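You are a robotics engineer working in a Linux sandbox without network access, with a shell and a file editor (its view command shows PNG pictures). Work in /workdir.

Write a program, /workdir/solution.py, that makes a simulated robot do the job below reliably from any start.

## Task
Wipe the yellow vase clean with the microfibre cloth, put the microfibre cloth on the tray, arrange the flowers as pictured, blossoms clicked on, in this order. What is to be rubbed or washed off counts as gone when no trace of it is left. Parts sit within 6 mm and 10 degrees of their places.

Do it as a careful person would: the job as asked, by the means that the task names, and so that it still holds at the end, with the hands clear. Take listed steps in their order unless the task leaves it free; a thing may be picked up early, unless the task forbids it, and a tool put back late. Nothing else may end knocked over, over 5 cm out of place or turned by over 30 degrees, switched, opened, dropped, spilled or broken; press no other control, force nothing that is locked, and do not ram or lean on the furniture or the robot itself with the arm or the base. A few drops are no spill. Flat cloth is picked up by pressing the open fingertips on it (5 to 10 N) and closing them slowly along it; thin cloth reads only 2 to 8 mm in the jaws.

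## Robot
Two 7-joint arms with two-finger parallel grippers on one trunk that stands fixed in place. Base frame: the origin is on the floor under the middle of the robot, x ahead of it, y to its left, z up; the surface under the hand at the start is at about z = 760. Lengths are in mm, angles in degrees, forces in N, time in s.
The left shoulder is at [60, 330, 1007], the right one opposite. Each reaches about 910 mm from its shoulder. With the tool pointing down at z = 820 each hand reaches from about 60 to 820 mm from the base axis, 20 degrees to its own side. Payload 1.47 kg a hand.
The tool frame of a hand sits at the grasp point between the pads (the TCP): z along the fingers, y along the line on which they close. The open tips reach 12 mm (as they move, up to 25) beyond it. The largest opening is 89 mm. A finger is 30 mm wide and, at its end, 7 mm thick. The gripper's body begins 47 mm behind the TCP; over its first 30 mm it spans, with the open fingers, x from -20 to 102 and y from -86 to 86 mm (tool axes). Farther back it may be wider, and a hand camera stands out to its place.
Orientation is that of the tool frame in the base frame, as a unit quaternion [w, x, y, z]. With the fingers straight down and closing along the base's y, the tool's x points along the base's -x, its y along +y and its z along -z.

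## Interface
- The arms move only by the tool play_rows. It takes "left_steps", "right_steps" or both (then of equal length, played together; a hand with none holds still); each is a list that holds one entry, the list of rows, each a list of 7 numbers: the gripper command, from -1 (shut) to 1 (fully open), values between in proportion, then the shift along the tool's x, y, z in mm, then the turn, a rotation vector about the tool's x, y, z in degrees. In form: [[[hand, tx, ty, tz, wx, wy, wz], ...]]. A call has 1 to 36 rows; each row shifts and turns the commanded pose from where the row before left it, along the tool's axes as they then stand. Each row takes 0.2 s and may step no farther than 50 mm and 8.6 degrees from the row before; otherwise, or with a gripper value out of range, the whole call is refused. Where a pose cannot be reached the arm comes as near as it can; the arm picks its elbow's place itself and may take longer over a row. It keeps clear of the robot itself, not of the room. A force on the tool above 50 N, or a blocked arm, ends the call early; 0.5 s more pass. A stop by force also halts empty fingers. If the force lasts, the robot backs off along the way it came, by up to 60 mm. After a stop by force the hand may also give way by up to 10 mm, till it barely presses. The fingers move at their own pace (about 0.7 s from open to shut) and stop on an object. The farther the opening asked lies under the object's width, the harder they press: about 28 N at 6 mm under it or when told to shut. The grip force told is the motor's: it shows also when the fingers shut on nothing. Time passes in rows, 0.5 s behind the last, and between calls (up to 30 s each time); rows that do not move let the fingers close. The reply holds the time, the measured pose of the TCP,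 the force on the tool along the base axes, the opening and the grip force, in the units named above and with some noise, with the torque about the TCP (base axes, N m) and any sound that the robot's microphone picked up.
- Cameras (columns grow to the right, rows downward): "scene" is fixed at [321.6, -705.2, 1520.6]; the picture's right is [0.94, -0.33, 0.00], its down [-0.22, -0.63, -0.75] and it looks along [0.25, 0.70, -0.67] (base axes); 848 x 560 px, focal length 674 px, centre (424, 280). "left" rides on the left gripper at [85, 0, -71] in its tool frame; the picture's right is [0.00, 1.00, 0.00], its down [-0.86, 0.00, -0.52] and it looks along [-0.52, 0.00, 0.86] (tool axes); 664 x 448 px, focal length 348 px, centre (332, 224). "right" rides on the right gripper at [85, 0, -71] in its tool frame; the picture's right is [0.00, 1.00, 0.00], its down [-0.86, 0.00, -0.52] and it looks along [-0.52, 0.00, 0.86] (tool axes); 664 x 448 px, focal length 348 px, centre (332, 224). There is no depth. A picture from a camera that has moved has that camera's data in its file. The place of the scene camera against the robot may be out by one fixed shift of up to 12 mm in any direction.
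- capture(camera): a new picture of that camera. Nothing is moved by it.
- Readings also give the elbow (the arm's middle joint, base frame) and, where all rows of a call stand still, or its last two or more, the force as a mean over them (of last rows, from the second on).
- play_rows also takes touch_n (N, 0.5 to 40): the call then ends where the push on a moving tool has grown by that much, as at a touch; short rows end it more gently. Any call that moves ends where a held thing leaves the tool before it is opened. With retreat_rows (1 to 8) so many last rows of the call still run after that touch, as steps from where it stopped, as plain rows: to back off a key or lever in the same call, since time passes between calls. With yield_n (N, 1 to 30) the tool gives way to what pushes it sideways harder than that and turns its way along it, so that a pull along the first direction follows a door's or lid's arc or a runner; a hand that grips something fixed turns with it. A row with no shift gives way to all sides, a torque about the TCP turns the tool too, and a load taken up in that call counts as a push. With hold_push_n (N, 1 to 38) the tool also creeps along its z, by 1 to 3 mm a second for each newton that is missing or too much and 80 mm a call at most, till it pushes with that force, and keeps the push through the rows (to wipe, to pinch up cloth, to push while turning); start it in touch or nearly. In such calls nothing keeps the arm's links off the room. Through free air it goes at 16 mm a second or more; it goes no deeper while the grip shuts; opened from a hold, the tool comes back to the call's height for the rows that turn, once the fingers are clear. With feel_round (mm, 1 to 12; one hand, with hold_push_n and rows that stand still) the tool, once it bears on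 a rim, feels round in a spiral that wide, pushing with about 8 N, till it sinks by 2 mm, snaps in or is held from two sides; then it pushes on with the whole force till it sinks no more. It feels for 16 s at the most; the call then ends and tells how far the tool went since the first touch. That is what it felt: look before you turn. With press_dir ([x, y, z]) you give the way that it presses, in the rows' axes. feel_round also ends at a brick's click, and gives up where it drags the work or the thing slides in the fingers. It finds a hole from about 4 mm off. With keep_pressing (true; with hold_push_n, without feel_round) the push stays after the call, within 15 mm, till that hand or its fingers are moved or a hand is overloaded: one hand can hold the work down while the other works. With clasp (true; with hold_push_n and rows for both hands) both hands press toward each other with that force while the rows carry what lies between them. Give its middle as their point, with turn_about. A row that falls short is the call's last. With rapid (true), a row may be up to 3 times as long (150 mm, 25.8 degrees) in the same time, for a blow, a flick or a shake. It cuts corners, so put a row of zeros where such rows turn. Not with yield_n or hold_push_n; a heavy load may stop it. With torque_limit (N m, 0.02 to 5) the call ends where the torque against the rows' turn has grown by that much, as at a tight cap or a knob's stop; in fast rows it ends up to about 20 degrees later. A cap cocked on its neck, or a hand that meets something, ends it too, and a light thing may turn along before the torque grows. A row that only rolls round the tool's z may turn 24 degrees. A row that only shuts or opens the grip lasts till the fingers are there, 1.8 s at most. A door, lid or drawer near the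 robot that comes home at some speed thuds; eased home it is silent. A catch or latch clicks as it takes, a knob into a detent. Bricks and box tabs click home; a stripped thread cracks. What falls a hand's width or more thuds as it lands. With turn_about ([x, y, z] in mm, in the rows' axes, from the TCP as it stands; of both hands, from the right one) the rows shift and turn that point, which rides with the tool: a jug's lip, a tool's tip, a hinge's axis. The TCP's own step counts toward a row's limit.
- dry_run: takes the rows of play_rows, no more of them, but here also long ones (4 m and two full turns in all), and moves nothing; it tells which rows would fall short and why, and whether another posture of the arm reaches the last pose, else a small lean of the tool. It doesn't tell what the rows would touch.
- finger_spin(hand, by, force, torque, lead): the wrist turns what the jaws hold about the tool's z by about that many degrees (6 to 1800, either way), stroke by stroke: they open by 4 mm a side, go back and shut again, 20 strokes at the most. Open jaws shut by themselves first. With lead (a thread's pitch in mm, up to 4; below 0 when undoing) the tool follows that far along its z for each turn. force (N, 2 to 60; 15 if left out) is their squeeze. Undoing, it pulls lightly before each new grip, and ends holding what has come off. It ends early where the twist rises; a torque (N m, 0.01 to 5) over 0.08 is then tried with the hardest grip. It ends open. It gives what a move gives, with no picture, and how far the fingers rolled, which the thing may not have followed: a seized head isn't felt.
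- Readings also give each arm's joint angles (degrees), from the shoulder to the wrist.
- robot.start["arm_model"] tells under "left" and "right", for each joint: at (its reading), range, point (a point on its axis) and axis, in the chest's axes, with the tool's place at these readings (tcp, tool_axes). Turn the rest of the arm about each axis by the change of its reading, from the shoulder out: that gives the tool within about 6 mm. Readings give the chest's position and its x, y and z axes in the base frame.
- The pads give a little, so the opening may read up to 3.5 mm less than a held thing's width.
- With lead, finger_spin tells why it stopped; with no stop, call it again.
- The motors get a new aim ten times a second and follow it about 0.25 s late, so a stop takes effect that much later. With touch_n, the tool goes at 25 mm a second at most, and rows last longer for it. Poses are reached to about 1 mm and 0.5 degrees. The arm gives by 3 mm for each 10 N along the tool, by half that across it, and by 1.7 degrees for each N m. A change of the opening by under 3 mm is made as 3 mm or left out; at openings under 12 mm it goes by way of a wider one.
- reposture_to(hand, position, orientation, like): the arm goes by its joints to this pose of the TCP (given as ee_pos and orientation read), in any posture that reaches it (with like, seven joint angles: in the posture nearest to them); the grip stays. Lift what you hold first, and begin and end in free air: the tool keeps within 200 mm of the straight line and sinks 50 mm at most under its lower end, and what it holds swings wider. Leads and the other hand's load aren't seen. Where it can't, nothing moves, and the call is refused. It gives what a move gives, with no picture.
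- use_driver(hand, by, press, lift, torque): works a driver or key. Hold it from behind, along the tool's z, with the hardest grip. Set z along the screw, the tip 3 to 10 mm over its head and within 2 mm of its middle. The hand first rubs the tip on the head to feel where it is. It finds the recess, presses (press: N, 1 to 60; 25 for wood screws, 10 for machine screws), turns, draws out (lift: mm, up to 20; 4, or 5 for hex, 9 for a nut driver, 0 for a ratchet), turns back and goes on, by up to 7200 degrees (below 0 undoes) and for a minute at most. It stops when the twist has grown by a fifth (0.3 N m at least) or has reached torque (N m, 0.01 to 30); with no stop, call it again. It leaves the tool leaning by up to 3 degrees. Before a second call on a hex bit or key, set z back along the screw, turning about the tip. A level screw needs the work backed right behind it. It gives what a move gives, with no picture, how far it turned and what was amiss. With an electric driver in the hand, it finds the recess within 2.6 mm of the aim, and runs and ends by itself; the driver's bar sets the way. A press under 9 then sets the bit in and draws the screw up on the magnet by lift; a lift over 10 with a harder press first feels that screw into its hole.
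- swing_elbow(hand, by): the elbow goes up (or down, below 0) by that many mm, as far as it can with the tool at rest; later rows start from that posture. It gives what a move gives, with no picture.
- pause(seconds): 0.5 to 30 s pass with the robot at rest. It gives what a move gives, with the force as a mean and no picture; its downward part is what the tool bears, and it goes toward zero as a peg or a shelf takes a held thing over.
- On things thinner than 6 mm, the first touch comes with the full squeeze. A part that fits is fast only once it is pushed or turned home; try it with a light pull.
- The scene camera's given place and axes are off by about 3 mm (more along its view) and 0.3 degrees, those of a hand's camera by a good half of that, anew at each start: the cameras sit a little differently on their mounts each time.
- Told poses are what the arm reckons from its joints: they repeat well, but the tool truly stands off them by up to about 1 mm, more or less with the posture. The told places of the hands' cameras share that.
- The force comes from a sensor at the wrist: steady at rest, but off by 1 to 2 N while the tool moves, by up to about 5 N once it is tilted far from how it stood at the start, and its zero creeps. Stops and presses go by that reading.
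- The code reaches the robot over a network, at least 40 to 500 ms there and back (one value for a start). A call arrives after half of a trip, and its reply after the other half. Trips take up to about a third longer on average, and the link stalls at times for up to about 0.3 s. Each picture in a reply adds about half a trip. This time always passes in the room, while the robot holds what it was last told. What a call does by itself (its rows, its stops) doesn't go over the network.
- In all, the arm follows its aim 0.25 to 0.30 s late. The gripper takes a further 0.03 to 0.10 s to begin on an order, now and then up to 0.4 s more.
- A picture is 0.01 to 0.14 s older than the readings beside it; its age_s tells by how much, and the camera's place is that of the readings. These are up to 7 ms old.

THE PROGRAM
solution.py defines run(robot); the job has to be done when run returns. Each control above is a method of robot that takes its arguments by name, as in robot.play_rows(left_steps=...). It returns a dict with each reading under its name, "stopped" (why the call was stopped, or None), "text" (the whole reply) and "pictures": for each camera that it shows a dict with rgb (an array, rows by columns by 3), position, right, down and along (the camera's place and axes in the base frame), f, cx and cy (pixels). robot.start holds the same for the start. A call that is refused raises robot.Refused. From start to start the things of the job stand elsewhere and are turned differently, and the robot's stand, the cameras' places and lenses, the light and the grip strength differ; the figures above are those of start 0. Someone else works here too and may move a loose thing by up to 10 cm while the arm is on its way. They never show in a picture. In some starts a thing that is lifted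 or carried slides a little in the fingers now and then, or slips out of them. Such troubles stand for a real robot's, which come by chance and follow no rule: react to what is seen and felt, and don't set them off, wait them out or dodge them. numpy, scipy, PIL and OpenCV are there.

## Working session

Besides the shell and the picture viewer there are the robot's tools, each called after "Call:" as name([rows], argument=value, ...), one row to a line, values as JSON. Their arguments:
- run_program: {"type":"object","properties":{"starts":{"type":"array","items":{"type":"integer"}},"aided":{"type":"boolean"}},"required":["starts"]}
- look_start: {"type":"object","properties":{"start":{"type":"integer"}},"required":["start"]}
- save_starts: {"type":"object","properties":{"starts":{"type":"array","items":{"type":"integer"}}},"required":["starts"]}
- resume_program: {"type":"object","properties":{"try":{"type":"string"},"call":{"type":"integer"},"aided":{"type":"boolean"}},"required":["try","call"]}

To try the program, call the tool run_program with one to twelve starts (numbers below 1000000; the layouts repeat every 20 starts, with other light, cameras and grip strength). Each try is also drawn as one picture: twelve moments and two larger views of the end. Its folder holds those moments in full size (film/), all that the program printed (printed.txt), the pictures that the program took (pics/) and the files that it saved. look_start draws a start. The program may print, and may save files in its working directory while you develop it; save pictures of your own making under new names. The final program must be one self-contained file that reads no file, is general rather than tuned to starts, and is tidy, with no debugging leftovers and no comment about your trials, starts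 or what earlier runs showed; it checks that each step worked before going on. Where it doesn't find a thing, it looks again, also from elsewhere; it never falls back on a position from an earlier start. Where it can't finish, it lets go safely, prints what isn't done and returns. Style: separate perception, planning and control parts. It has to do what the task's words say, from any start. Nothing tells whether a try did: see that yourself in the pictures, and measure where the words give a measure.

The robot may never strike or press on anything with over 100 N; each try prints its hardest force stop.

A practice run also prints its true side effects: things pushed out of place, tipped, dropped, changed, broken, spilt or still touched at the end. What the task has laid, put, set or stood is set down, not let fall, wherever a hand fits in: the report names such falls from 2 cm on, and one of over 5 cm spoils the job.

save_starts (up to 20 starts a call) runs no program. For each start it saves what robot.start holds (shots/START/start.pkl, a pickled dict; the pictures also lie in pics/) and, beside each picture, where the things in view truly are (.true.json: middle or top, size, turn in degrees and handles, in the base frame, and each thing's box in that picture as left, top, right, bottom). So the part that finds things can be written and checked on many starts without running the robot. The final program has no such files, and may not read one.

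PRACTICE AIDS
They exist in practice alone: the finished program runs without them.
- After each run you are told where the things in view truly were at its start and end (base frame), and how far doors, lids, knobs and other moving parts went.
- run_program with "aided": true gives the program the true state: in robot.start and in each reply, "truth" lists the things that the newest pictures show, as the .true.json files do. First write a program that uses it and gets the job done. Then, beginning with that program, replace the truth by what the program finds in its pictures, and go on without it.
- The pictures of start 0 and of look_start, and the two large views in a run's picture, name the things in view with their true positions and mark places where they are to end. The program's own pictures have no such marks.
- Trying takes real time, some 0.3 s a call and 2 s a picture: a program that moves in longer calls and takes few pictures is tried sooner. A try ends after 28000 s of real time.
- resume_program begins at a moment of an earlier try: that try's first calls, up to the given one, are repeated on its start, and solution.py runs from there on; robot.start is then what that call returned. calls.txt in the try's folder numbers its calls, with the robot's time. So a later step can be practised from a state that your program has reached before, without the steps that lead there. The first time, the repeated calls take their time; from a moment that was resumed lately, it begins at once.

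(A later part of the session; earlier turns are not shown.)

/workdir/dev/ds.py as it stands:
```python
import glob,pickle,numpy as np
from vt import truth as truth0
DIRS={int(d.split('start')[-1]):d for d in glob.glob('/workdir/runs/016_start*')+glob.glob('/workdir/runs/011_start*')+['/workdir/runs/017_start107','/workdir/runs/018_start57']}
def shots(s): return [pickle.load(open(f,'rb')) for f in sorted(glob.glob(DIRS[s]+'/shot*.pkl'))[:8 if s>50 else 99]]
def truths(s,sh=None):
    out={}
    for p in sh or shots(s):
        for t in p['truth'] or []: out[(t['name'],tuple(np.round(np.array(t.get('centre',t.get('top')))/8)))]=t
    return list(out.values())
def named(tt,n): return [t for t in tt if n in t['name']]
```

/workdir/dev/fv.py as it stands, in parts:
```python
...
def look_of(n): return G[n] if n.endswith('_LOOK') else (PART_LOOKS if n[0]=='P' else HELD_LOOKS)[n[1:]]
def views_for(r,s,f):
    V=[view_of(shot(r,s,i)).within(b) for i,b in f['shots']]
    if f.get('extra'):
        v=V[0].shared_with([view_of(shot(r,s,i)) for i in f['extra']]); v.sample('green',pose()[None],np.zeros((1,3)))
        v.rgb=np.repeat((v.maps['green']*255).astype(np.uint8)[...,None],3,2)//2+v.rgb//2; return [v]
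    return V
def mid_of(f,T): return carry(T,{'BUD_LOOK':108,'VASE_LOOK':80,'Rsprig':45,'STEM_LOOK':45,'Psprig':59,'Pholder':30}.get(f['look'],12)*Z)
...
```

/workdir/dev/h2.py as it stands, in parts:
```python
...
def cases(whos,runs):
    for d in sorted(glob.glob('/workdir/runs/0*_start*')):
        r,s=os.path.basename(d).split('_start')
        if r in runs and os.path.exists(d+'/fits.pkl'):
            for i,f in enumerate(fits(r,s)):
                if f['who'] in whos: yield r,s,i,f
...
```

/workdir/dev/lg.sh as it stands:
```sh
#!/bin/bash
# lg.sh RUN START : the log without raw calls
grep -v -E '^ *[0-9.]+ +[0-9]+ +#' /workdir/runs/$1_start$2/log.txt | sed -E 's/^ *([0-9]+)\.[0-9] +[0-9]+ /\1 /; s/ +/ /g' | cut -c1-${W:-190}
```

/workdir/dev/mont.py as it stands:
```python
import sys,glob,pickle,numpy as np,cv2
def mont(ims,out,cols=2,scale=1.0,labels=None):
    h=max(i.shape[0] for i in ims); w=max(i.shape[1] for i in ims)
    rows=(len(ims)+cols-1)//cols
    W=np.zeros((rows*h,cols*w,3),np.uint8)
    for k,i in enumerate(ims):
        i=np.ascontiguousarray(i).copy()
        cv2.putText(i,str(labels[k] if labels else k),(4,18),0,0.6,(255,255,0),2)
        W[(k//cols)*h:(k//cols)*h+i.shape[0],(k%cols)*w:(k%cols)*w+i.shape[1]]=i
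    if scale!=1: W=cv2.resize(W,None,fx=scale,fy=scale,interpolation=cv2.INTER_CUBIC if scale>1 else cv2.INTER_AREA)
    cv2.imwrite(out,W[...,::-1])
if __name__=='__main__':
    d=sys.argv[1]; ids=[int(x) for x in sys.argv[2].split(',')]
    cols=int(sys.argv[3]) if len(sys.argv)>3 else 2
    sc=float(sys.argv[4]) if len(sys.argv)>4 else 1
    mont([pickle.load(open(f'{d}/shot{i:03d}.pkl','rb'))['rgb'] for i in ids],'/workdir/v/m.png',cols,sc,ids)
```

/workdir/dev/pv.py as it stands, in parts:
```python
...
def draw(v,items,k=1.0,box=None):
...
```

```bash
cd /workdir; cat src/c_see.py | sed -n 1,345p
```

```text
# =============================================================================
# Perception: pictures, colours and the fitting of shapes
# =============================================================================
def ramp(values, low, high):
    return np.clip((values - low) / (high - low), 0, 1)


def above_neighbours(values, size):
    """The values less the median of so many pixels around."""
    values = values - np.median(values[::8, ::8])
    steps = np.clip(128 + 70 * values, 0, 255).astype(np.uint8)
    return values - (cv2.medianBlur(steps, size) - 127.5) / 70


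def colour_map(name, logs):
    """How much each pixel looks like the named colour; a step of 1 is a clear edge.

    Lamps and daylight change the warmth of a surface, but hardly its tint.
    """
    red, blue, light = logs[..., 0] - logs[..., 1], logs[..., 2] - logs[..., 1], logs.mean(2)
    tint, warmth = 0.85 * red + 0.5 * blue, 0.5 * red - 0.85 * blue
    green = ramp(tint, -0.14, -0.5)
    plain = ramp(np.abs(tint + 0.05), 0.3, 0.15) * ramp(light, 3.7, 4.2)

    def above_usual(values):
        usual = np.median(values[::4, ::4][plain[::4, ::4] > 0.5 * plain.max()])
        return plain * np.maximum(values - usual + 0.7, 0)

    makers = {
        "green": lambda: green,
        "holder": lambda: green * ramp(warmth, 0.3, 0.15),
        "cloth": lambda: ramp(red, -0.7, -0.9) * ramp(blue, 0.0, -0.1),
        "pink": lambda: ramp(np.minimum(tint, red + 0.7 * blue), 0.06, 0.28),
        "blue": lambda: ramp(blue, 0.2, 0.5),
        "stain": lambda: ramp(above_neighbours(tint + 0.5 * blue, 25), 0.02, 0.2),
        "odd": lambda: ramp(np.abs(above_neighbours(light, 61)), 0.08, 0.3) * ramp(np.abs(tint + 0.05), 0.25, 0.15),
        "gold": lambda: ramp(warmth, 0.25, 0.7) * ramp(red, 0.0, 0.15),
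        "light": lambda: 1.5 * light,
        "top": lambda: ramp(light - np.percentile(light[::4, ::4], 65), -0.75, -0.35),
        "brown": lambda: 5 * np.minimum(red, 0.4),
        "any": lambda: np.dstack([3.5 * light, 5 * tint, 4 * warmth]),
        "white": lambda: above_usual(2 * light - 5 * warmth + 12 * tint),
        "yellow": lambda: above_usual(1.5 * light + 2 * warmth - 12 * tint),
        "wood": lambda: above_usual(7 * np.minimum(warmth, 0.4) + 6 * tint + 0.5 * light),
        "pale": lambda: above_usual(1.5 * light - 5 * warmth),
    }
    return makers[name]().astype(np.float32)


class View:
    """A picture with its camera; what the given convex pieces cover counts as unseen."""

    def __init__(self, picture, pieces):
        self.position, self.focal = np.array(picture["position"], float), float(picture["f"])
        self.axes = unit([picture["right"], picture["down"], picture["along"]])
        lens = np.array([[self.focal, 0, picture["cx"] - 0.5], [0, self.focal, picture["cy"] - 0.5], [0, 0, 1]])
        self.matrix = lens @ np.hstack([self.axes, -self.axes @ self.position[:, None]])
        self.layers = [np.log(cv2.GaussianBlur(picture["rgb"].astype(np.float32), (0, 0), 0.7) + 8)]
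        self.hidden, self.maps, self.masked = np.zeros(picture["rgb"].shape[:2], np.uint8), {}, {}
        for piece in pieces:
            self._hide(piece)

    def _hide(self, points):
        pixels, depths = self.project(points)
        if (depths > 20).sum() > 2:
            cv2.fillConvexPoly(self.hidden, cv2.convexHull(pixels[depths > 20].round().astype(np.int32)), 1)

    def without(self, pieces):
        """The same view with what the convex pieces cover unseen too."""
        view = copy.copy(self)
        view.hidden, view.masked = self.hidden.copy(), {}
        for piece in pieces:
            view._hide(piece)
        return view

    def within(self, place):
        """The same view for things that are given in the frame of that place."""
        view = copy.copy(self)
        view.position, view.axes = carry(inverse(place), self.position), self.axes @ place[:3, :3]
        view.matrix = self.matrix @ place
        return view

    def shared_with(self, views):
        """A view of those colours that other views from this hand show too, which are those of its load."""
        view = copy.copy(self)
        view.layers, view.maps, view.masked = [layer for other in (self, *views) for layer in other.layers], {}, {}
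        return view

    def project(self, points):
        """Pixels and depths of points."""
        scaled = points @ self.matrix[:, :3].T + self.matrix[:, 3]
        return scaled[..., :2] / np.maximum(scaled[..., 2:], 1), scaled[..., 2]

    def frames(self, points, margin=0.0):
        """Whether the points lie in the picture, or within so many mm of it."""
        pixels, depths = self.project(points)
        half = np.array(self.hidden.shape[::-1]) / 2
        excess = (np.abs(pixels - half) - half).max(-1)
        return (depths > 20) & (excess * depths < margin * self.focal)

    def sample(self, colour, places, points):
        """The colour map at the points of a thing at each of the places; NaN where unseen."""
        if colour not in self.maps:
            self.maps[colour] = np.min([colour_map(colour, layer) for layer in self.layers], axis=0)
        if colour not in self.masked:
            self.masked[colour] = self.maps[colour].copy()
            self.masked[colour][self.hidden > 0] = np.nan
        matrices = (self.matrix @ places).astype(np.float32)
        across, down, depth = (matrices[:, i, :3] @ points.T.astype(np.float32) + matrices[:, i, 3:]
                               for i in range(3))
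        scale = 1 / np.maximum(depth, 1)
        return cv2.remap(self.masked[colour], across * scale, down * scale, cv2.INTER_LINEAR, borderValue=[np.nan] * 4)

    def outline(self, place, pieces, covers, width):
        """Points just inside and outside the joint outline of convex pieces, in the thing's frame."""
        hulls, rims = [], []
        for piece in [*pieces, *covers]:
            pixels = self.project(carry(place, piece))[0]
            order = cv2.convexHull(pixels.astype(np.float32), returnPoints=False)[:, 0]
            order = np.append(order, order[0])
            sides = np.diff(pixels[order], axis=0)
            normals = unit(sides[:, ::-1] * (1, -1))
            hulls.append((normals, dot(normals, pixels[order[:-1]])))
            run = np.append(0, np.cumsum(norm(sides)))
            stops = np.arange(0.5, int(np.clip(run[-1] / 3, 6, 70))) * run[-1] / int(np.clip(run[-1] / 3, 6, 70))
            points = np.stack([np.interp(stops, run, c) for c in piece[order].T], 1)
            rims.append((points, normals[np.searchsorted(run, stops) - 1]))
        inner, outer = [], []
        for own, (points, normals) in enumerate(rims[:len(pieces)]):
            pixels, depths = self.project(carry(place, points))
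            free = np.ones(len(points), bool)
            for other, (facing, offsets) in enumerate(hulls):
                if other != own:
                    free &= ((pixels + width * normals) @ facing.T - offsets).max(1) > 0.5 * width
            steps = (normals * (width * depths / self.focal)[:, None]) @ self.axes[:2] @ place[:3, :3]
            inner.append((points - steps)[free])
            outer.append((points + steps)[free])
        return np.vstack([*inner, pieces[0][:1]]), np.vstack([*outer, pieces[0][:1]])


@dataclass
class Cue:
    """Points of a thing that show more of a colour than their partners, or than a half.

    With the colour "any", every difference from the partners counts.
    """
    colour: str
    inner: np.ndarray
    outer: np.ndarray = None
    weight: float = 1.0


@dataclass
class Look:
    """How a thing shows in pictures: by the outline of its convex pieces and by further cues."""
    colour: str
    pieces: list
    cues: list = field(default_factory=list)
    covers: list = field(default_factory=list)
    reach: float = 60.0
    weight: float = 1.0   # how much the colour counts along the outline
    edge: float = 0.0     # how much a step of any kind counts there
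    details: tuple = ()   # looks of portions that count on their own

    def cues_in(self, view, place, width):
        inner, outer = view.outline(place, self.pieces, self.covers, width)
        cues = [Cue(self.colour, inner, outer, self.weight), Cue("any", inner, outer, self.edge), *self.cues]
        return ([cue for cue in cues if cue.weight and len(cue.inner) > 1]
                + [cue for detail in self.details for cue in detail.cues_in(view, place, width)])


def agreement(views, cues, places, reach=60.0):
    """How well each of the places agrees with the views, up to about 0.7; cues has a list for each view."""
    total, weight = np.zeros(len(places)), np.full(len(places), 1e-6)
    for view, listed in zip(views, cues):
        shown = np.flatnonzero(view.frames(origin(places), reach))
        for cue in listed:
            weight += 0.2 * cue.weight / len(views)
            for part in (shown[i:i + 20000] for i in range(0, len(shown), 20000)):
                steps = view.sample(cue.colour, places[part], cue.inner)
                if cue.outer is None:
                    steps = 2 * steps - 1
                else:
                    steps = steps - view.sample(cue.colour, places[part], cue.outer)
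                if cue.colour == "any":
                    steps = norm(steps) - 0.25
                known = np.isfinite(steps)
                total[part] += cue.weight * np.tanh(1.2 * np.where(known, steps, 0)).mean(1)
                weight[part] += cue.weight * (0.1 + 0.9 * known.mean(1))
    return total / weight


def nudged(place, changes, pivot, across):
    """The place after rows of a shift and a rotation vector.

    They count along its own axes (or with y toward across), about the point at pivot on its z axis.
    """
    sideways = axis_of(place, 0) if across is None else np.cross(across, axis_of(place))
    hinge = frame(carry(place, pivot * Z), axis_of(place), sideways)
    moves = pose(changes[..., :3], Rotation.from_rotvec(changes[..., 3:], degrees=True).as_matrix())
    return hinge @ moves @ inverse(hinge) @ place


def match(views, look, place):
    """How well the views agree with a thing at that place."""
    return float(agreement(views, [look.cues_in(view, place, 1.5) for view in views], place[None], np.inf)[0])


def fit(views, look, place, spread, pivot=0.0, across=None, stiffness=0.01,
        widths=(4, 3, 2.5, 2, 1.5, 1.5, 1, 1, 1, 1), start=None):
    """The pose near the given one that agrees best with the views, and that agreement.

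    spread tells how far the pose may be off, as a row for nudged; start, in shares of it, narrows
    the search. Widths are the cues' sizes in pixels, round by round.
    """
    views = [view for view in views if view.frames(carry(place, pivot * Z), look.reach)]
    if not views:
        return place, 0.0
    random, spread = np.random.default_rng(0), np.array(spread, float)
    mean, scatter = (np.zeros(6), np.eye(6)) if start is None else (start, 0.12 * np.eye(6))
    for width in widths:
        cues = [look.cues_in(view, nudged(place, mean * spread, pivot, across), width) for view in views]
        trials = random.multivariate_normal(mean, scatter, 150) * (spread > 0)
        scores = agreement(views, cues, nudged(place, trials * spread, pivot, across), np.inf)
        best = trials[np.argsort(stiffness * dot(trials, trials) - scores)[:15]]
        scatter = 0.3 * scatter + 0.7 * (best - mean).T @ (best - mean) / len(best)
        mean = best.mean(0)
    place = nudged(place, mean * spread, pivot, across)
    return place, match(views, look, place)


def leading(places, scores, count, apart, points=np.zeros((1, 3))):
    """Indices of the best places whose given points keep apart."""
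    order, chosen = np.argsort(-scores)[:4000], []
    spots = carry(places[order], points)
    while len(order) and len(chosen) < count:
        chosen.append(order[0])
        distances = norm(spots - spots[0]).mean(1)
        order, spots = order[distances > apart], spots[distances > apart]
    return chosen


def search(views, cues, places, count, apart, reach=60.0, **options):
    """The best of many places, by cues that are alike in all views."""
    scores = agreement(views, [cues] * len(views), places, reach)
    return places[leading(places, scores, count, apart, **options)]


# =============================================================================
# Perception: how the things look
# =============================================================================
def rod(radius, low, high):
    return np.vstack([ring(radius, low), ring(radius, high)])


def along(*heights):
    return np.multiply.outer(np.array(heights, float), Z)


def slab(size, low, high):
    return np.stack(grid((-size[0] / 2, size[0] / 2), (-size[1] / 2, size[1] / 2), (low, high)), 1)


def border(corners, width, count=8):
    """Points within and beyond the sides of a flat, upright-cornered outline."""
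    share = np.linspace(0.1, 0.9, count)[:, None]
    inner, outer = [], []
    for a, b in zip(corners, np.roll(corners, 1, 0)):
        out = width * unit((a + b) / 2 - corners.mean(0))
        inner.append(a + share * (b - a) - out)
        outer.append(a + share * (b - a) + out)
    return np.vstack(inner), np.vstack(outer)


def top_corners(size):
    return np.array([(-1, -1, 2), (-1, 1, 2), (1, 1, 2), (1, -1, 2)]) * size / 2


def hole_cue(mouths, radius, weight, depth=0.0):
    """Dark holes in lighter rings."""
    return Cue("light", carry(mouths, ring(radius, 0.0, 8)).reshape(-1, 3),
               carry(mouths, ring(0.3 * radius, -depth, 8)).reshape(-1, 3), weight)


def blossom_look(colour, edge):
    centre = Cue("gold", ring(1.2, 17.7, 8), ring(5.5, 17.7, 8), 0.35)
    return Look(colour, [TUBE, *carry(turn(Z, np.arange(5) * 72.0), PETAL)], [centre], reach=15, edge=edge)


TUBE = rod(6, 0, 17)
STEM = rod(2.25, 0, 52)
BUD = np.vstack([ring(2.5, 93), rod(BUD_WIDTH / 2, 99, BUD_TOP)])
PEG = rod(2.8, BUD_TOP, SPRIG_LENGTH)
LEAVES = np.vstack([ring(2.5, 44), ring(14, 62), ring(18, 80), ring(17, 97)])
SPRIG_BODY = Cue("green", np.vstack([along(5, 15, 25, 35, 45, 55, 65, 75, 85, 102, 108, 114),
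                                    ring(5, 64, 4), ring(6, 74, 4)]), weight=0.6)
SPRIG_LOOK = Look("green", [STEM, BUD, PEG], [SPRIG_BODY], [LEAVES])
BLOSSOM_LOOKS = {"pink": blossom_look("pink", 0.0), "white": blossom_look("white", 0.6)}
HOLDER_LOOK = Look("green", [rod(38, 21, 25), rod(28, 0, 21), *carry(HOLDER_MOUTHS, rod(6.2, -25, 0))],
                   [hole_cue(HOLDER_MOUTHS, 4.8, 1.0, 1.5),
                    Cue("light", ring(28.5, 25, 24), ring(24.5, 25, 24), 0.3)], reach=20)
VASE_LOOK = Look("yellow", [np.vstack([ring(r, h, 32) for r, h in zip(VASE_RADII[i:j], VASE_HEIGHTS[i:j])])
                            for i, j in ((0, 7), (6, 9), (8, 11))], reach=20)
STAND_LOOK = Look("wood", [slab(STAND_SIZE, 0, STAND_SIZE[2])], [hole_cue(pose(STAND_SOCKETS), 7, 0.6)], reach=100)
TRAY_LOOK = Look("pale", [slab(TRAY_SIZE, 0, TRAY_SIZE[2])] + [
    slab(size, 0, TRAY_RIM) + (x, y, 0) for size, x, y in (
        ((4, TRAY_SIZE[1]), -179.5, 0), ((4, TRAY_SIZE[1]), 179.5, 0), ((TRAY_SIZE[0], 4), 0, 133))], reach=150)
LEAFLET_LOOK = Look("pale", [LEAFLET_FACE], reach=200)
BOTTLE_LOOK = Look("blue", [rod(BOTTLE_RADIUS - 3, 8, 130)], reach=40)
PART_LOOKS = {"holder": HOLDER_LOOK, "sprig": SPRIG_LOOK, **BLOSSOM_LOOKS}
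# A sprig from its top, where the bud stands before the leaves; and from behind, where the stem's end stands free.
BUD_BODY = Cue("green", np.vstack([along(65, 75, 85, 102, 108, 114), ring(4, 105, 6)]), weight=0.3)
BUD_LOOK = Look("green", [BUD, PEG], [BUD_BODY], reach=120, weight=0.3, edge=1.0,
                details=[Look("green", [piece], weight=0.0, edge=0.4) for piece in (PEG, ring(BUD_WIDTH / 2, BUD_TOP))])
STEM_LOOK = Look("green", [STEM, BUD, PEG], [Cue("green", along(*range(2, 30, 3)), along(*range(-9, -37, -3)), 0.6)],
                 [LEAVES], details=[Look("green", [rod(2.25, 0, 2)], covers=[rod(2.4, 4, 52)], weight=0.6)])
HELD_LOOKS = {"holder": HOLDER_LOOK, "sprig": STEM_LOOK,
              **{colour: replace(look, weight=0.5, edge=1.0) for colour, look in BLOSSOM_LOOKS.items()}}


# =============================================================================
# Perception: finding the things
# =============================================================================
FAINT, CLEAR, SURE = 0.18, 0.3, 0.45  # agreements: worth a closer look, confirmed, and beyond doubt
SURE_OF_BUD = 0.54                    # leaves have many edges, so a bud has to agree better


def spots(step, around=None, radius=150.0):
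    """Points at the table's height, all over the reach of the arms or around a point."""
    if around is None:
        return np.stack(grid(np.arange(120, 1050, step), np.arange(-700, 560, step), [TABLE_Z]), 1)
    span = np.arange(-radius, radius + 1, step)
    return np.stack(grid(span + around[0], span + around[1], [TABLE_Z]), 1)


def turned(points, turns):
    """Every one of the turns at every one of the points."""
    return (pose(points)[:, None] @ turns).reshape(-1, 4, 4)


def coloured(views, colour, points, least):
    """Those of the points that show the colour in most views."""
    return points[agreement(views, [[Cue(colour, np.zeros((1, 3)))]] * len(views), pose(points), 0.0) > least]
```

```bash
cd /workdir; cat dev/fv.py; cd dev; python fv.py 019 152 5,6 40 4
```

```text
"""fv.py RUN START fitids [half] [zoom] : overlay fits"""
from pv import *
def rundir(r,s): return f'/workdir/runs/{r}_start{s}'
def shot(r,s,i): return pickle.load(open(f'{rundir(r,s)}/shot{i:03d}.pkl','rb'))
def fits(r,s): return pickle.load(open(rundir(r,s)+'/fits.pkl','rb'))
def look_of(n): return G[n] if n.endswith('_LOOK') else (PART_LOOKS if n[0]=='P' else HELD_LOOKS)[n[1:]]
def views_for(r,s,f):
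    V=[view_of(shot(r,s,i)).within(b) for i,b in f['shots']]
    if f.get('extra'):
        v=V[0].shared_with([view_of(shot(r,s,i)) for i in f['extra']]); v.sample('green',pose()[None],np.zeros((1,3)))
        v.rgb=np.repeat((v.maps['green']*255).astype(np.uint8)[...,None],3,2)//2+v.rgb//2; return [v]
    return V
def mid_of(f,T): return carry(T,{'BUD_LOOK':108,'VASE_LOOK':80,'Rsprig':45,'STEM_LOOK':45,'Psprig':59,'Pholder':30}.get(f['look'],12)*Z)
if __name__=='__main__':
    r,s=sys.argv[1:3]; F=fits(r,s); h=int(sys.argv[4]) if len(sys.argv)>4 else 80; k=float(sys.argv[5]) if len(sys.argv)>5 else 3; ims=[]
    for spec in sys.argv[3].split(','):
        f=F[int(spec.rstrip('lr'))]; V=views_for(r,s,f)
        for v in (V[-1:] if 'l' in spec else V):
            ims.append(draw(v,[] if 'r' in spec else [(look_of(f['look']),f['after'])],k,(mid_of(f,f['after']),h)))
    mont(ims,'/workdir/v/m.png',max(1,int(1500//(2*h*k))),1.0)
```

View /workdir/v/m.png

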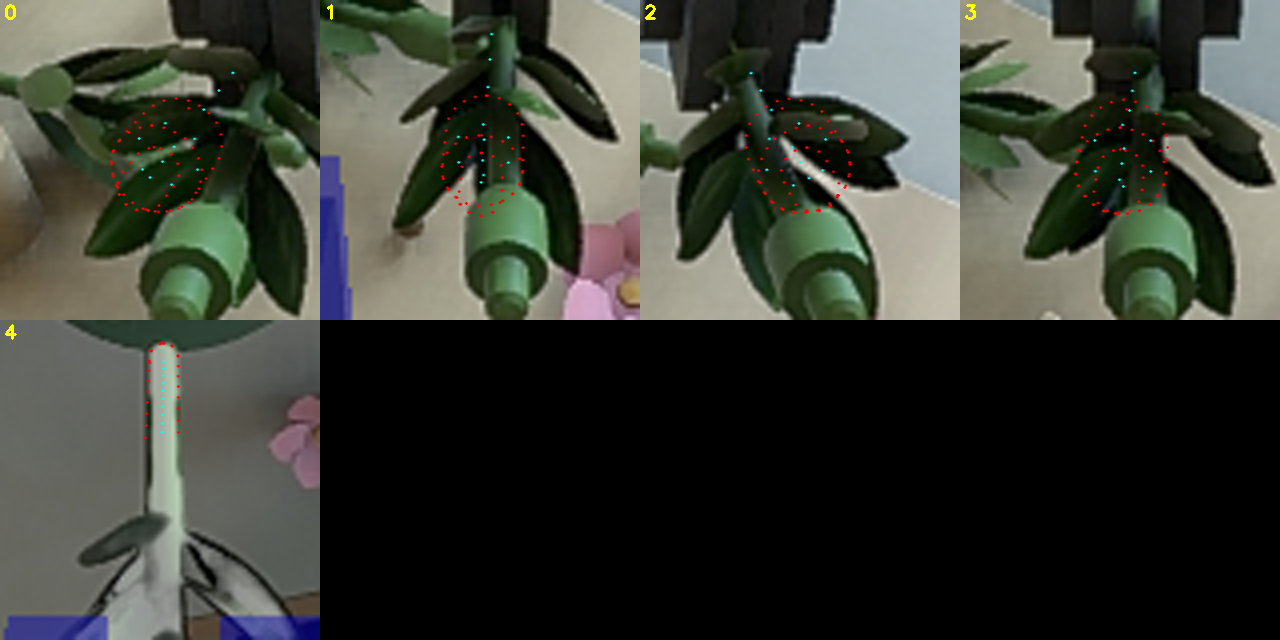

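```bash
cd /workdir; sed -n 345,640p src/c_see.py
```

```text
def best_fit(views, look, places, spread, **options):
    """The best fit from several starts, and its agreement."""
    return max((fit(views, look, place, spread, **options) for place in places),
               key=lambda found: found[1], default=(None, 0.0))


def find_flat(views, look, corners, yaws):
    """A board, tray or sheet with the given corners."""
    cue = Cue(look.colour, *border(corners, 18))
    starts = search(views, [cue], turned(spots(22), turn(Z, yaws)), 8, 60, look.reach, points=corners)
    return best_fit(views, look, starts, (14, 14, 0, 0, 0, 6), widths=(12, 10, 8, 6, 5, 4, 3, 2, 2, 1.5),
                    stiffness=0.002)


def find_stand(views):
    place, _ = find_flat(views, STAND_LOOK, top_corners(STAND_SIZE), np.arange(0, 90, 10))
    return best_fit(views, STAND_LOOK, place @ turn(Z, np.arange(4) * 90.0), (6, 6, 0, 0, 0, 2))


def find_tray(views):
    place, _ = find_flat(views, TRAY_LOOK, top_corners(TRAY_SIZE), np.arange(0, 180, 10))
    return best_fit(views, TRAY_LOOK, place @ turn(Z, (0, 180)), (5, 5, 0, 0, 0, 1.5))


def find_leaflet(views):
    return find_flat(views, LEAFLET_LOOK, LEAFLET_FACE, np.arange(-45, 46, 5))


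def find_bottle(views):
    starts = search(views, [Cue("blue", rod(20, 20, 110))], pose(spots(15)), 1, 50)
    return best_fit(views, BOTTLE_LOOK, starts, (12, 12, 0, 0, 0, 0), widths=(8, 6, 4, 3, 2, 2))


def find_cloth(views):
    """The middle of the cloth on the table, and how large it is against the folded one."""
    points = coloured(views, "cloth", spots(5) + 20 * Z, 0.0)
    if len(points) < 10:
        return None, 0.0
    points = points[norm(points - np.median(points, 0)) < 2.2 * CLOTH_RADIUS]
    return points.mean(0) - 20 * Z, len(points) * 25 / (2 * CLOTH_RADIUS) ** 2


def find_vase(views, around=None):
    cues = [Cue("yellow", ring(28, 55, 12), ring(85, 10, 12)), Cue("yellow", ring(15, 95, 12), ring(85, 40, 12))]
    starts = search(views, cues, pose(spots(10, around)), 5, 40, 20.0)
    place, _ = best_fit(views, VASE_LOOK, starts, (12, 12, 0, 0, 0, 0), widths=(10, 8, 6, 4, 3, 2), stiffness=0.002)
    return fit(views, VASE_LOOK, place, (2, 2, 0, 0, 0, 0), widths=(2, 2, 1.5, 1.5, 1.5))


def find_table(views):
    """The table's front right corner, with the top along its x and y."""
    front, side = np.outer(np.arange(30, 800, 30), Y), np.outer(np.arange(20, 330, 20), X)

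    def edges(width):
        return [Cue("top", front + (width + 10) * X, front - width * X), Cue("top", front + 50 * X, None, 0.5),
                Cue("top", side + width * Y, side - width * Y, 0.5)]

    corners = spots(20)
    place = search(views, edges(22), turned(corners[corners[:, 0] < 500], turn(Z, np.arange(-15, 16, 3))), 1, 1, 400)
    band = Cue("brown", np.vstack([front + 4 * X] * 2), np.vstack([front + 18 * X, front - 10 * X]), 2.0)
    dx, dy, yaw = grid(np.arange(-24, 121, 3), np.arange(-24, 25, 6), np.arange(-4, 4.1, 0.5))
    places = place @ pose(np.outer(dx, X) + np.outer(dy, Y)) @ turn(Z, yaw)
    return search(views, [*edges(5), band], places, 1, 1, 400)[0]


@dataclass
class Ground:
    """The poses of what stands about on the table."""
    table: np.ndarray
    stand: np.ndarray
    tray: np.ndarray
    leaflet: np.ndarray
    bottle: np.ndarray

    @classmethod
    def find(cls, views, known=None):
        """Find it all; what is hidden now counts as unmoved, if it is known."""
        places = {"table": known.table if known else find_table(views)}
        for name, finder, least in (("stand", find_stand, 0.25), ("tray", find_tray, 0.25),
                                    ("leaflet", find_leaflet, 0.2), ("bottle", find_bottle, 0.08)):
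            place, score = finder(views)
            if score < least and not known:
                raise Trouble(f"the {name} is not seen")
            places[name] = place if score >= least else getattr(known, name)
        return cls(**places)

    def inside(self, points):
        """How far the points lie within the table's edges."""
        return carry(inverse(self.table), points)[..., :2].min(-1)

    def height(self, points, margin=0.0):
        """The height of the surface under the points, with the stand and the tray grown by a margin."""
        heights = np.full(np.shape(points)[:-1], TABLE_Z)
        for place, size in ((self.tray, TRAY_SIZE), (self.stand, STAND_SIZE)):
            inside = (np.abs(carry(inverse(place), points))[..., :2] < size[:2] / 2 + margin).all(-1)
            heights = np.where(inside, TABLE_Z + size[2], heights)
        return heights

    def settle(self, part):
        """Lift the part's pose out of the surface that it lies on."""
        points = carry(part.place, np.vstack(PART_LOOKS[part.kind].pieces))
        part.place = shifted(part.place, np.clip((self.height(points, -5) - points[:, 2]).max(), 0, 5) * Z)
        return part

    def open_spots(self, step, around=None, radius=150.0, margin=-25.0):
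        """Points on the surfaces where a loose thing may lie; near an edge on both levels."""
        points = spots(step, around, radius)
        by_leaflet = carry(inverse(self.leaflet), points)
        points = points[(self.inside(points) > margin) & (points[:, 0] < 860)
                        & ((by_leaflet[:, 0] < LEAFLET_FACE[0, 0] - margin)
                           | (np.abs(by_leaflet[:, 1]) > LEAFLET_FACE[1, 1] + margin))]
        levels = [points * (1, 1, 0) + np.outer(self.height(points, edge), Z) for edge in (-20, 20)]
        return np.unique(np.vstack(levels), axis=0)


def holder_finder(views, kind, points):
    """A search for the holder, upright or leaning, with its underside near one of the points."""
    places = pose(coloured(views, "green", points + 25 * Z, 0.0) - 25 * Z)
    rough = replace(PART_LOOKS[kind], cues=[])
    leans = np.vstack([[np.eye(4)], turn(heading(np.arange(0, 360, 45)), 12)])
    variants = (pose(25 * Z) @ leans[:, None] @ turn(Z, np.arange(0, 90, 10)) @ pose(-25 * Z)).reshape(-1, 4, 4)

    def best(views):
        starts = search(views, [Cue("holder", ring(32, 25), ring(46, 20))], places, 2, 30, 0.0)
        place, _ = best_fit(views, rough, starts, (5, 5, 6, 12, 12, 0), pivot=25, widths=(5, 4, 3, 3, 2, 2))
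        if place is None:
            return None, 0.0
        starts = search(views, HOLDER_LOOK.cues, place @ variants, 4, 6, points=origin(HOLDER_MOUTHS))
        return best_fit(views, HOLDER_LOOK, starts, (2, 2, 3, 7, 7, 6), pivot=25)

    return best


def sprig_finder(views, kind, points):
    """A search for a sprig that stands or lies with its leaves over one of the points."""
    line = along(5, 15, 25, 35, 104, 112)
    cues = [SPRIG_BODY, Cue("green", np.vstack([line, line]), np.vstack([line + 10 * Y, line - 10 * Y]))]
    postures = []
    for height, elevation, step in ((14, 8, 10), (28, 22, 10), (20, -19, 10), (64, 85, 60)):
        ways = frame(np.zeros(3), heading(np.arange(0, 360, step), elevation)) @ pose(-65 * Z)
        places = turned(coloured(views, "green", points + height * Z, 0.0), ways)
        postures.append(places[np.argsort(-agreement(views, [cues] * len(views), places))[:1500]])

    def best(views):
        starts = np.vstack([search(views, cues, places, 2, 15, points=along(0, 118)) for places in postures])
        starts = search(views, cues, starts, 6, 5, points=along(0, 118))
        return best_fit(views, PART_LOOKS[kind], starts, (5, 3, 4, 5, 7, 0), pivot=60)

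    return best


def blossom_finder(views, colour, points):
    """A search for a blossom of that colour that stands or lies at one of the points."""
    look = PART_LOOKS[colour]
    upright = turn(Z, np.arange(0, 72, 12))
    lying = tipped(np.arange(0, 360, 15))
    body = np.vstack([ring(5, 14, 8), ring(10, 18, 8)])
    blobs = [([Cue(colour, body, ring(25, 12)), Cue("gold", ring(1.2, 16, 8), ring(6.5, 16, 8), 0.5)], colour)]
    if colour == "white":  # seen from its shaded side, it is darker than the table
        blobs.append(([Cue("odd", body, ring(28, 12))], "odd"))
    blobs = [(cues, pose(coloured(views, name, points + 15 * Z, -0.1) - 15 * Z)) for cues, name in blobs]
    shape = [Cue(colour, np.vstack([ring(3, 3, 6), ring(3, 9, 6)]), np.vstack([ring(13, 3, 6), ring(9, -7, 6)])),
             Cue(colour, ring(13.5, 21.5, 15), ring(21, 24, 15)), *look.cues]

    def best(views):
        found = []
        seeds = [origin(search(views, cues, places, 3 if colour == "pink" else 12, 15, 0.0)) for cues, places in blobs]
        for middle in (seed for rank in itertools.zip_longest(*seeds) for seed in rank if seed is not None):
            near = points[norm(points - middle) < 13]
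            for ways, tries, spread in ((upright, 1, (2.5, 2.5, 2, 3, 3, 14)), (lying, 2, (2, 3, 3, 8, 4, 16))):
                starts = search(views, shape, turned(near, ways), tries, 7, 0.0, points=along(0, 22))
                found.append(best_fit(views, look, starts, spread, pivot=15))
            if max(score for _, score in found) > SURE:
                break
        return max(found, key=lambda pair: pair[1], default=(None, 0.0))

    return best


def part_pieces(parts):
    """Convex pieces that cover the parts with a little to spare."""
    return [carry(part.place, piece + 2 * unit(piece - piece.mean(0)) + 2 * unit(piece * (1, 1, 0)))
            for part in parts for piece in (*PART_LOOKS[part.kind].pieces, *PART_LOOKS[part.kind].covers)]


def blanked(views, pieces):
    return [view.without(pieces) for view in views]


def find_parts(views, kind, points, count):
    """Up to so many parts of a kind, the clearest first; each is blanked out before the next is looked for."""
    best = {"holder": holder_finder, "sprig": sprig_finder}.get(kind, blossom_finder)(views, kind, points)
    found = []
    for _ in range(count):
        part = Part(kind, *best(views))
        if part.score < FAINT:
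            break
        if kind == "sprig" or all(norm(part.middle() - other.middle()) > 20 for other in found):
            found.append(part)
        views = blanked(views, part_pieces([part]))
    return found


def refit_part(views, part, size=1.0):
    """The part as the views show it near its pose."""
    spread = {"holder": (3, 3, 3, 4, 4, 5), "sprig": (3, 3, 3, 4, 4, 0)}.get(part.kind, (2.5, 2.5, 2.5, 4, 4, 8))
    return Part(part.kind, *fit(views, PART_LOOKS[part.kind], part.place, np.multiply(spread, size),
                                PART_MIDDLES[part.kind]))


def track(views, look, place, spread, pivot, across=None):
    """The pose of a thing that was last known at that place, and its agreement; it may have slid far."""
    trials = np.random.default_rng(0).normal(size=(12000, 6)) * np.outer(np.linspace(0.3, 2.5, 12000), np.sign(spread))
    places = nudged(place, trials * spread, pivot, across)
    scores = agreement(views, [look.cues_in(view, place, 2.5) for view in views], places, np.inf)
    best = None
    for i in leading(places, scores - 0.03 * norm(trials), 4, 3, np.vstack(look.pieces)[::8]):
        found = fit(views, look, place, spread, pivot, across, 0.007, (2.5, 2, 2, 1.5, 1.5, 1, 1, 1, 1, 1), trials[i])
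        best = found if best is None or found[1] > best[1] + 0.02 else best
    return best


def find_held(seen, part, grip):
    """The part as it sits in the fingers, from views of that hand with their tool poses."""
    views = [view.within(tool) for view, tool in seen]
    if part.kind == "sprig":  # its end stands free only if the green behind it is taken away
        views = [views[-1].shared_with(views[:-1])]
    return Part(part.kind, *track(views, HELD_LOOKS[part.kind], part.place, grip.slack, grip.heights[0], Y))


def find_planted(views, sprig, seat, least):
    """The pose of a sprig that stands in its seat, by its bud; or None if that agrees less than asked."""
    place, score = track(views, BUD_LOOK, sprig.place, (0, 0, 1.8, 1.8, 1.8, 0), SPRIG_SINKS / 2)
    in_seat = angle_between(axis_of(place), axis_of(seat)) < 7.5 and norm(origin(place) - origin(seat)) < 7
    return place if score > least and in_seat else None


@dataclass
class Mark:
    """A mark on the vase's wall: its middle and its half sizes, as azimuth and height."""
    azimuth: float
    height: float
    sweep: float
    rise: float


def covered(seen, mark):
    """Whether the azimuths that are seen take in the whole mark."""
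    wanted = mark.azimuth + np.linspace(-1, 1, 5)[:, None] * (mark.sweep + 10)
    return bool((np.abs(wrap(seen - wanted)).min(1, initial=180) < 2).all())


def find_mark(views, vase, least, within=None):
    """The largest mark of at least so many mm2 on the vase, or None; and the azimuths that are seen well."""
    azimuths, heights = grid(np.arange(0, 360, 1.5), np.arange(24, 126, 1.5))
    points = origin(vase) + vase_radius(heights)[:, None] * heading(azimuths) + np.outer(heights, Z)
    slope = np.degrees(np.arctan((vase_radius(heights - 6) - vase_radius(heights + 6)) / 12))
    stain, best = np.zeros(len(points)), np.full(len(points), 0.3)
    for view in views:
        sight = view.position - points
        at_rim = points - origin(vase) + sight * ((VASE_HEIGHTS[-1] - heights) / sight[:, 2])[:, None]
        facing = dot(unit(sight), heading(azimuths, slope)) * (norm(at_rim[:, :2]) > VASE_RADII[-1] + 5)
        values = view.sample("stain", pose()[None], points)[0]
        better = (facing > best) & np.isfinite(values)
        stain[better], best[better] = values[better], facing[better]
    seen = (best > 0.3)[(heights > 55) & (heights < 100)].reshape(240, -1).mean(1) > 0.7
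    if within:
        stain *= np.abs(wrap(azimuths - within.azimuth)) < within.sweep + 15
    marked = (stain > 0.5).reshape(240, -1)
    centre = 1.5 * ndimage.uniform_filter1d(marked.sum(1, float), 25, mode="wrap").argmax()
    offsets = wrap(azimuths - centre)
    chosen = marked.ravel() & (np.abs(offsets) < 35)
    if 1.8 * chosen.sum() < least:
        return None, 1.5 * np.flatnonzero(seen)
    (left, right), (low, high) = (np.percentile(values[chosen], (2, 98)) for values in (offsets, heights))
    mark = Mark(centre + (left + right) / 2, (low + high) / 2, (right - left) / 2, (high - low) / 2)
    return mark, 1.5 * np.flatnonzero(seen)
```

```bash
cd /workdir/dev; cat h2.py; cat pv.py | head -50; cd ..; for s in 141 143 150 108 116; do echo "== $s"; dev/lg.sh 019 $s | grep -E "hand_over|Trouble|ENOUGH|Done|Not" | cut -c1-150; done
```

```text
from fv import *
import os
def cases(whos,runs):
    for d in sorted(glob.glob('/workdir/runs/0*_start*')):
        r,s=os.path.basename(d).split('_start')
        if r in runs and os.path.exists(d+'/fits.pkl'):
            for i,f in enumerate(fits(r,s)):
                if f['who'] in whos: yield r,s,i,f
if __name__=='__main__':
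  for r,s,i,f in cases(sys.argv[1].split(','),sys.argv[2].split(',')):
    V=views_for(r,s,f); t=time.time(); L=look_of(f['look']); top={'BUD_LOOK':111,'STEM_LOOK':0,'Pholder':50}.get(f['look'],0)
    p,sc=track(V,L,f['before'],*f['args'],**f['kw'])
    d=lambda q:(carry(q,top*Z)-carry(f['before'],top*Z)).round(1)
    print(r,s,i,f['who'][:9],f['look'][:6],'was %.2f'%match(V,L,f['after']),d(f['after']),'now %.2f'%sc,d(p),'ang %.1f %.1f'%(angle_between(axis_of(f['after']),axis_of(f['before'])),angle_between(axis_of(p),axis_of(f['before']))),'%.1fs'%(time.time()-t))
import sys,time,glob,pickle
G={}
exec(''.join(open(f).read() for f in sorted(glob.glob('/workdir/src/[a-h]_*.py'))),G); globals().update({k:v for k,v in G.items() if not k.startswith('__')})
from ds import *
from mont import mont
def view_of(p,start=None):
    if p['cam']=='scene': return View(p,[])
    cam=pose(p['position'],np.array([p['right'],p['down'],p['along']]).T); tool=cam@inverse(CAMERA_IN_TOOL)
    w=(p.get('read') or {}).get(p['cam']+'_grip_width',88.8)
    v=View(p,[carry(tool,q) for q in finger_pieces(w)]); v.rgb=p['rgb']; v.tool=tool; return v
def views_of(s): return [view_of(p) for p in shots(s) if p['cam']!='scene']
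def draw(v,items,k=1.0,box=None):
    im=v.rgb.copy(); im[v.hidden>0]=im[v.hidden>0]//2+np.uint8((0,0,80))
    o=np.zeros(2)
    if box is not None:
        c=v.project(np.asarray(box[0],float))[0].round().astype(int); h=box[1]; c=np.clip(c,-300,900)
        im=cv2.copyMakeBorder(im,700,700,700,700,0)[c[1]+700-h:c[1]+700+h,c[0]+700-h:c[0]+700+h]; o=c-h
        im=(255*(im/255.)**(1/1.25)).astype(np.uint8)
    im=cv2.resize(im,None,fx=k,fy=k,interpolation=cv2.INTER_CUBIC)
    for look,place,*c in items:
        if place is None: continue
        pts=[np.vstack([sum(v.outline(place,l.pieces,l.covers,1.0))/2 for l in (look,*look.details)])]+[q.inner for q in look.cues]
        for j,P in enumerate(pts):
            uv,d=v.project(carry(place,P))
            for u in ((uv+0.5-o)*k-0.5)[(d>20)&(np.abs(uv).max(1)<3000)]: cv2.circle(im,tuple((u*16).round().astype(int).tolist()),12,c[0] if c else ((255,0,0) if j==0 else (0,255,255)),-1,cv2.LINE_AA,4)
    return im
def yaw(T): return float(azimuth_of(axis_of(T,0)))
== 141
143 fit6 hand_over BUD_LOOK 4@30 0.62 d [2.0, -2.6, -1.7] [2.7, -4.2, 1.1] err [ 1.7 -1.7 1.7] tilt 58/58
239 fit12 hand_over BUD_LOOK 4@51 0.51 d [-1.1, -0.7, 2.2] [3.0, 3.8, -6.6] err [ 1. -0.7 -2. ] tilt 65/60
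249 PRINT Trouble: the bud is not made out in the hand.
329 fit18 hand_over BUD_LOOK 4@70 0.54 d [0.3, -9.1, 0.1] [-0.2, -1.6, -15.7] err [-1.2 -6.9 -8.6] tilt 69/60
353 PRINT Trouble: the sprig does not find its seat.
374 PRINT Trouble: the sprig does not find its seat.
397 PRINT Trouble: the sprig does not find its seat.
419 PRINT Trouble: the sprig does not find its seat.
440 PRINT Trouble: the sprig does not find its seat.
440 ENOUGH
== 143
137 fit5 hand_over BUD_LOOK 4@27 0.53 d [1.8, 2.8, -0.4] [-1.0, 1.7, -4.8] err [2.9 4. 0.4] tilt 63/59
153 PRINT Trouble: the bud is not made out in the hand.
218 fit9 hand_over BUD_LOOK 4@40 0.55 d [2.1, -2.2, -5.5] [4.0, -7.5, 3.0] err [ 4. -5.3 -3. ] tilt 55/60
245 PRINT Trouble: the sprig does not find its seat.
261 PRINT Trouble: the sprig does not find its seat.
278 PRINT Trouble: the sprig does not find its seat.
293 PRINT Trouble: the sprig does not find its seat.
309 PRINT Trouble: the sprig does not find its seat.
309 ENOUGH
== 150
179 fit8 hand_over BUD_LOOK 4@36 0.58 d [0.3, -0.6, -1.6] [1.7, -2.3, -0.3] err [ 2.4 -1.2 0.4] tilt 59/60
253 fit13 hand_over BUD_LOOK 4@53 0.60 d [0.1, -0.2, 0.4] [3.0, -1.2, -0.7] err [-0.4 0.2 -0.3] tilt 61/61
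331 fit18 hand_over BUD_LOOK 4@70 0.65 d [-1.3, 1.6, 2.5] [-3.0, -0.5, 4.0] err [-0.4 -0.4 2.8] tilt 59/59
399 fit23 hand_over BUD_LOOK 4@87 0.51 d [2.4, 8.0, 0.5] [8.4, -6.6, -59.7] err [11.3 10.9 14.1] tilt 92/111
413 PRINT Trouble: the bud is not made out in the hand.
475 fit26 hand_over BUD_LOOK 4@97 0.72 d [-2.1, -0.3, 1.5] [-4.5, 1.7, -0.7] err [-2.3 -2.8 2.9] tilt 37/36
513 PRINT Trouble: no sprig is seen within reach.
596 fit33 hand_over BUD_LOOK 4@122 0.49 d [0.2, 0.9, -2.3] [0.9, 2.9, 1.3] err [ 0.1 2.5 -1.5] tilt 58/58
611 PRINT Trouble: the bud is not made out in the hand.
1042 PRINT Trouble: a flower is not seen in its place.
1100 PRINT Trouble: the white blossom is not where it was seen.
1100 PRINT Trouble: no white blossom is seen within reach.
1100 ENOUGH
== 108
113 PRINT Trouble: the sprig has slipped out of the right hand.
231 fit11 hand_over BUD_LOOK 3@50 0.54 d [1.6, 1.1, -2.6] [2.1, -5.2, 6.2] err [ 1.1 -4.3 6.4] tilt 54/58
246 PRINT Trouble: the bud is not made out in the hand.
302 fit14 hand_over BUD_LOOK 4@61 0.60 d [-0.5, -0.4, -0.4] [-2.3, -1.0, -1.1] err [-1.3 0.2 0.3] tilt 61/60
376 fit19 hand_over BUD_LOOK 4@78 0.68 d [-2.9, 3.2, 1.9] [-3.6, 4.2, -0.3] err [-1.9 -1.3 0.8] tilt 62/62
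442 fit24 hand_over BUD_LOOK 4@95 0.62 d [0.8, -8.5, 0.5] [-0.7, -10.4, -3.0] err [ 1.7 -3.4 -2.4] tilt 62/61
550 fit30 hand_over BUD_LOOK 3@115 0.79 d [-2.5, 2.8, 1.2] [-4.5, 5.8, -5.4] err [-2.7 -1.4 2. ] tilt 64/63
894 PRINT Done.
== 116
102 PRINT Trouble: the left hand shut to 5.9 mm on the sprig's bud.
124 PRINT Trouble: the left hand shut to 5.5 mm on the sprig's bud.
146 PRINT Trouble: the left hand shut to 0.0 mm on the sprig's bud.
227 fit14 hand_over BUD_LOOK 4@59 0.64 d [3.2, -3.5, -1.5] [3.5, -4.3, -0.2] err [ 3.1 -2.3 -1.8] tilt 59/59
278 PRINT Trouble: the left hand shut to 0.0 mm on the sprig's bud.
294 PRINT Trouble: the left hand shut to 0.0 mm on the sprig's bud.
323 PRINT Trouble: the left hand shut to 0.0 mm on the sprig's bud.
323 ENOUGH
```

```bash
cd /workdir/dev; cat > k1.py <<'E'
from h2 import *
ims=[]
for r,s,i,f in cases(['hand_over'],['019']):
    V=views_for(r,s,f); v=V[-1]
    im=draw(v,[(look_of(f['look']),f['after'])],1.25,(mid_of(f,f['before']),80))
    cv2.putText(im,'%s/%d %.2f'%(s,i,f['score']),(30,195),0,0.5,(255,255,0),1); ims.append(im)
mont(ims,'/workdir/v/m.png',7,1.0)
E
python k1.py
```

```text
(no output)
```

View /workdir/v/m.png

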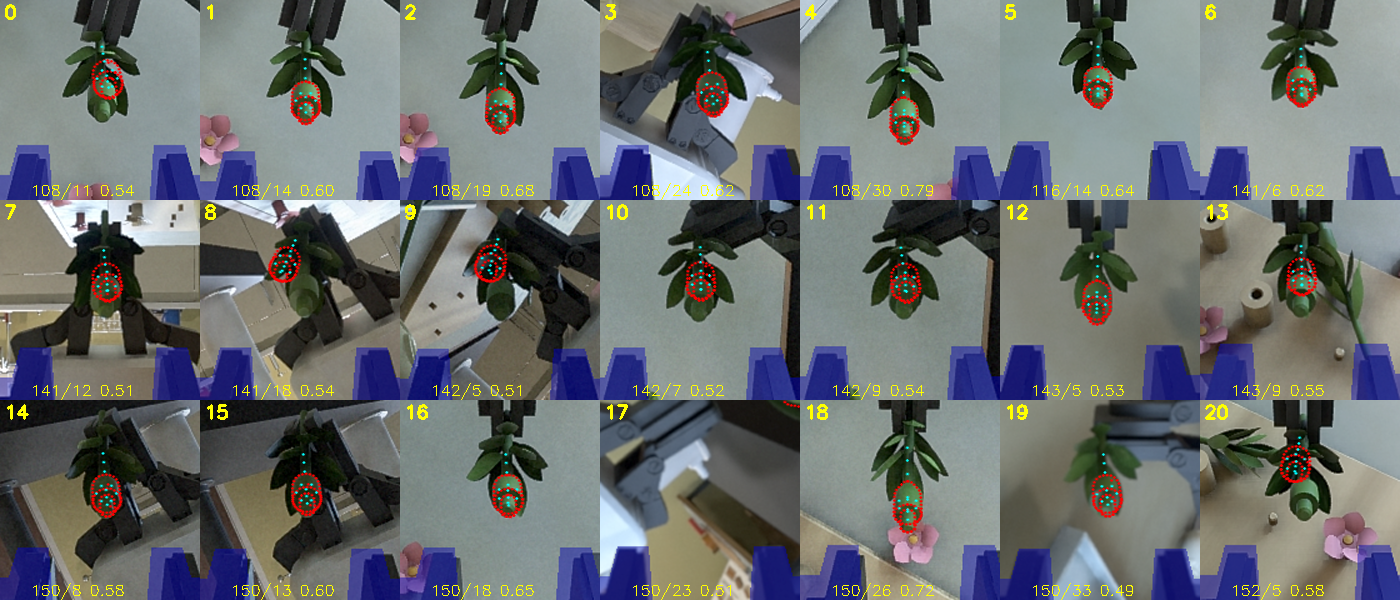

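```bash
cd /workdir; W=150 dev/lg.sh 019 116 | grep -E "relocate|pick|touch|Trouble|survey" | head -40; cd dev; python fv.py 019 116 4,5 70 2
```

```text
26 survey -> ho 0.55 sp 0.57 sp 0.57 sp 0.55 sp 0.30 sp 0.19 wh 0.54 wh 0.26 pi 0.45 pi 0.46 pi 0.50 pi 0.44
26 pick -> l tube36 c0.6 [291, -216, 827] t1 a0
59 relocate -> fit0 holder 0.76 [ 291. -219. 788.] err [ 1.2 -0.9 0.4] tilt 1/0
59 pick -> l tube36 c0.2 [291, -219, 826] t1 a0
63 touch -> False 0.61 
81 touch -> True 5.68 
86 pick -> l bud30 c0.8 [531, -12, 902] t4 a0
93 relocate -> fit4 sprig 0.46 [532. -16. 841.] err [ 4. 2.9 10. ] tilt 7/3
93 pick -> l bud30 c0.1 [539, -11, 908] t7 a0
98 touch -> False 0.54 
102 PRINT Trouble: the left hand shut to 5.9 mm on the sprig's bud.
103 pick -> l bud30 c0.2 [539, -11, 908] t7 a0
110 relocate -> fit5 sprig 0.42 [527. -86. 834.] err [-1. 2.7 2.6] tilt 9/3
110 pick -> l bud30 c2.0 [528, -76, 901] t9 a0
110 pick -> l bud30 c2.0 [528, -76, 901] t9 a0
117 relocate -> fit6 sprig 0.40 [527. -86. 836.] err [-1.4 2.5 5.5] tilt 9/3
117 pick -> l bud30 c2.1 [526, -76, 904] t9 a0
122 touch -> False 0.81 
124 PRINT Trouble: the left hand shut to 5.5 mm on the sprig's bud.
125 pick -> l bud30 c2.5 [526, -76, 904] t9 a0
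132 relocate -> fit7 sprig 0.52 [533. -86. 840.] err [-0.4 2.7 9.5] tilt 13/5
132 pick -> l bud30 c1.8 [538, -72, 907] t13 a0
134 pick -> l bud30 c1.7 [538, -72, 907] t13 a0
140 relocate -> fit8 sprig 0.54 [535. -85. 846.] err [ 1.6 4.3 14.9] tilt 12/5
140 pick -> l bud30 c1.7 [544, -73, 912] t12 a0
144 touch -> False 0.65 
146 PRINT Trouble: the left hand shut to 0.0 mm on the sprig's bud.
148 pick -> l bud30 c2.3 [596, -22, 791] t60 a20
159 relocate -> fit9 sprig 0.62 [598. -92. 773.] err [ 3.3 -3.4 -0.5] tilt 80/81
159 pick -> l bud30 c2.0 [596, -26, 792] t60 a20
163 touch -> False 0.36 
183 touch -> True 6.0 
190 pick -> r stem22 c2.4 [453, -255, 786] t0 a81
203 relocate -> fit13 sprig 0.69 [ 445. -289. 771.] err [-2.1 -0.3 -2.1] tilt 82/81
203 pick -> r stem22 c2.1 [451, -257, 786] t0 a82
207 touch -> False 0.48 
231 touch -> False 1.13 
253 touch -> True 4.65 
260 pick -> l bud30 c2.4 [544, -73, 912] t12 a0
269 relocate -> fit18 sprig 0.52 [536. -86. 847.] err [ 3.7 3.2 16.3] tilt 10/5
```

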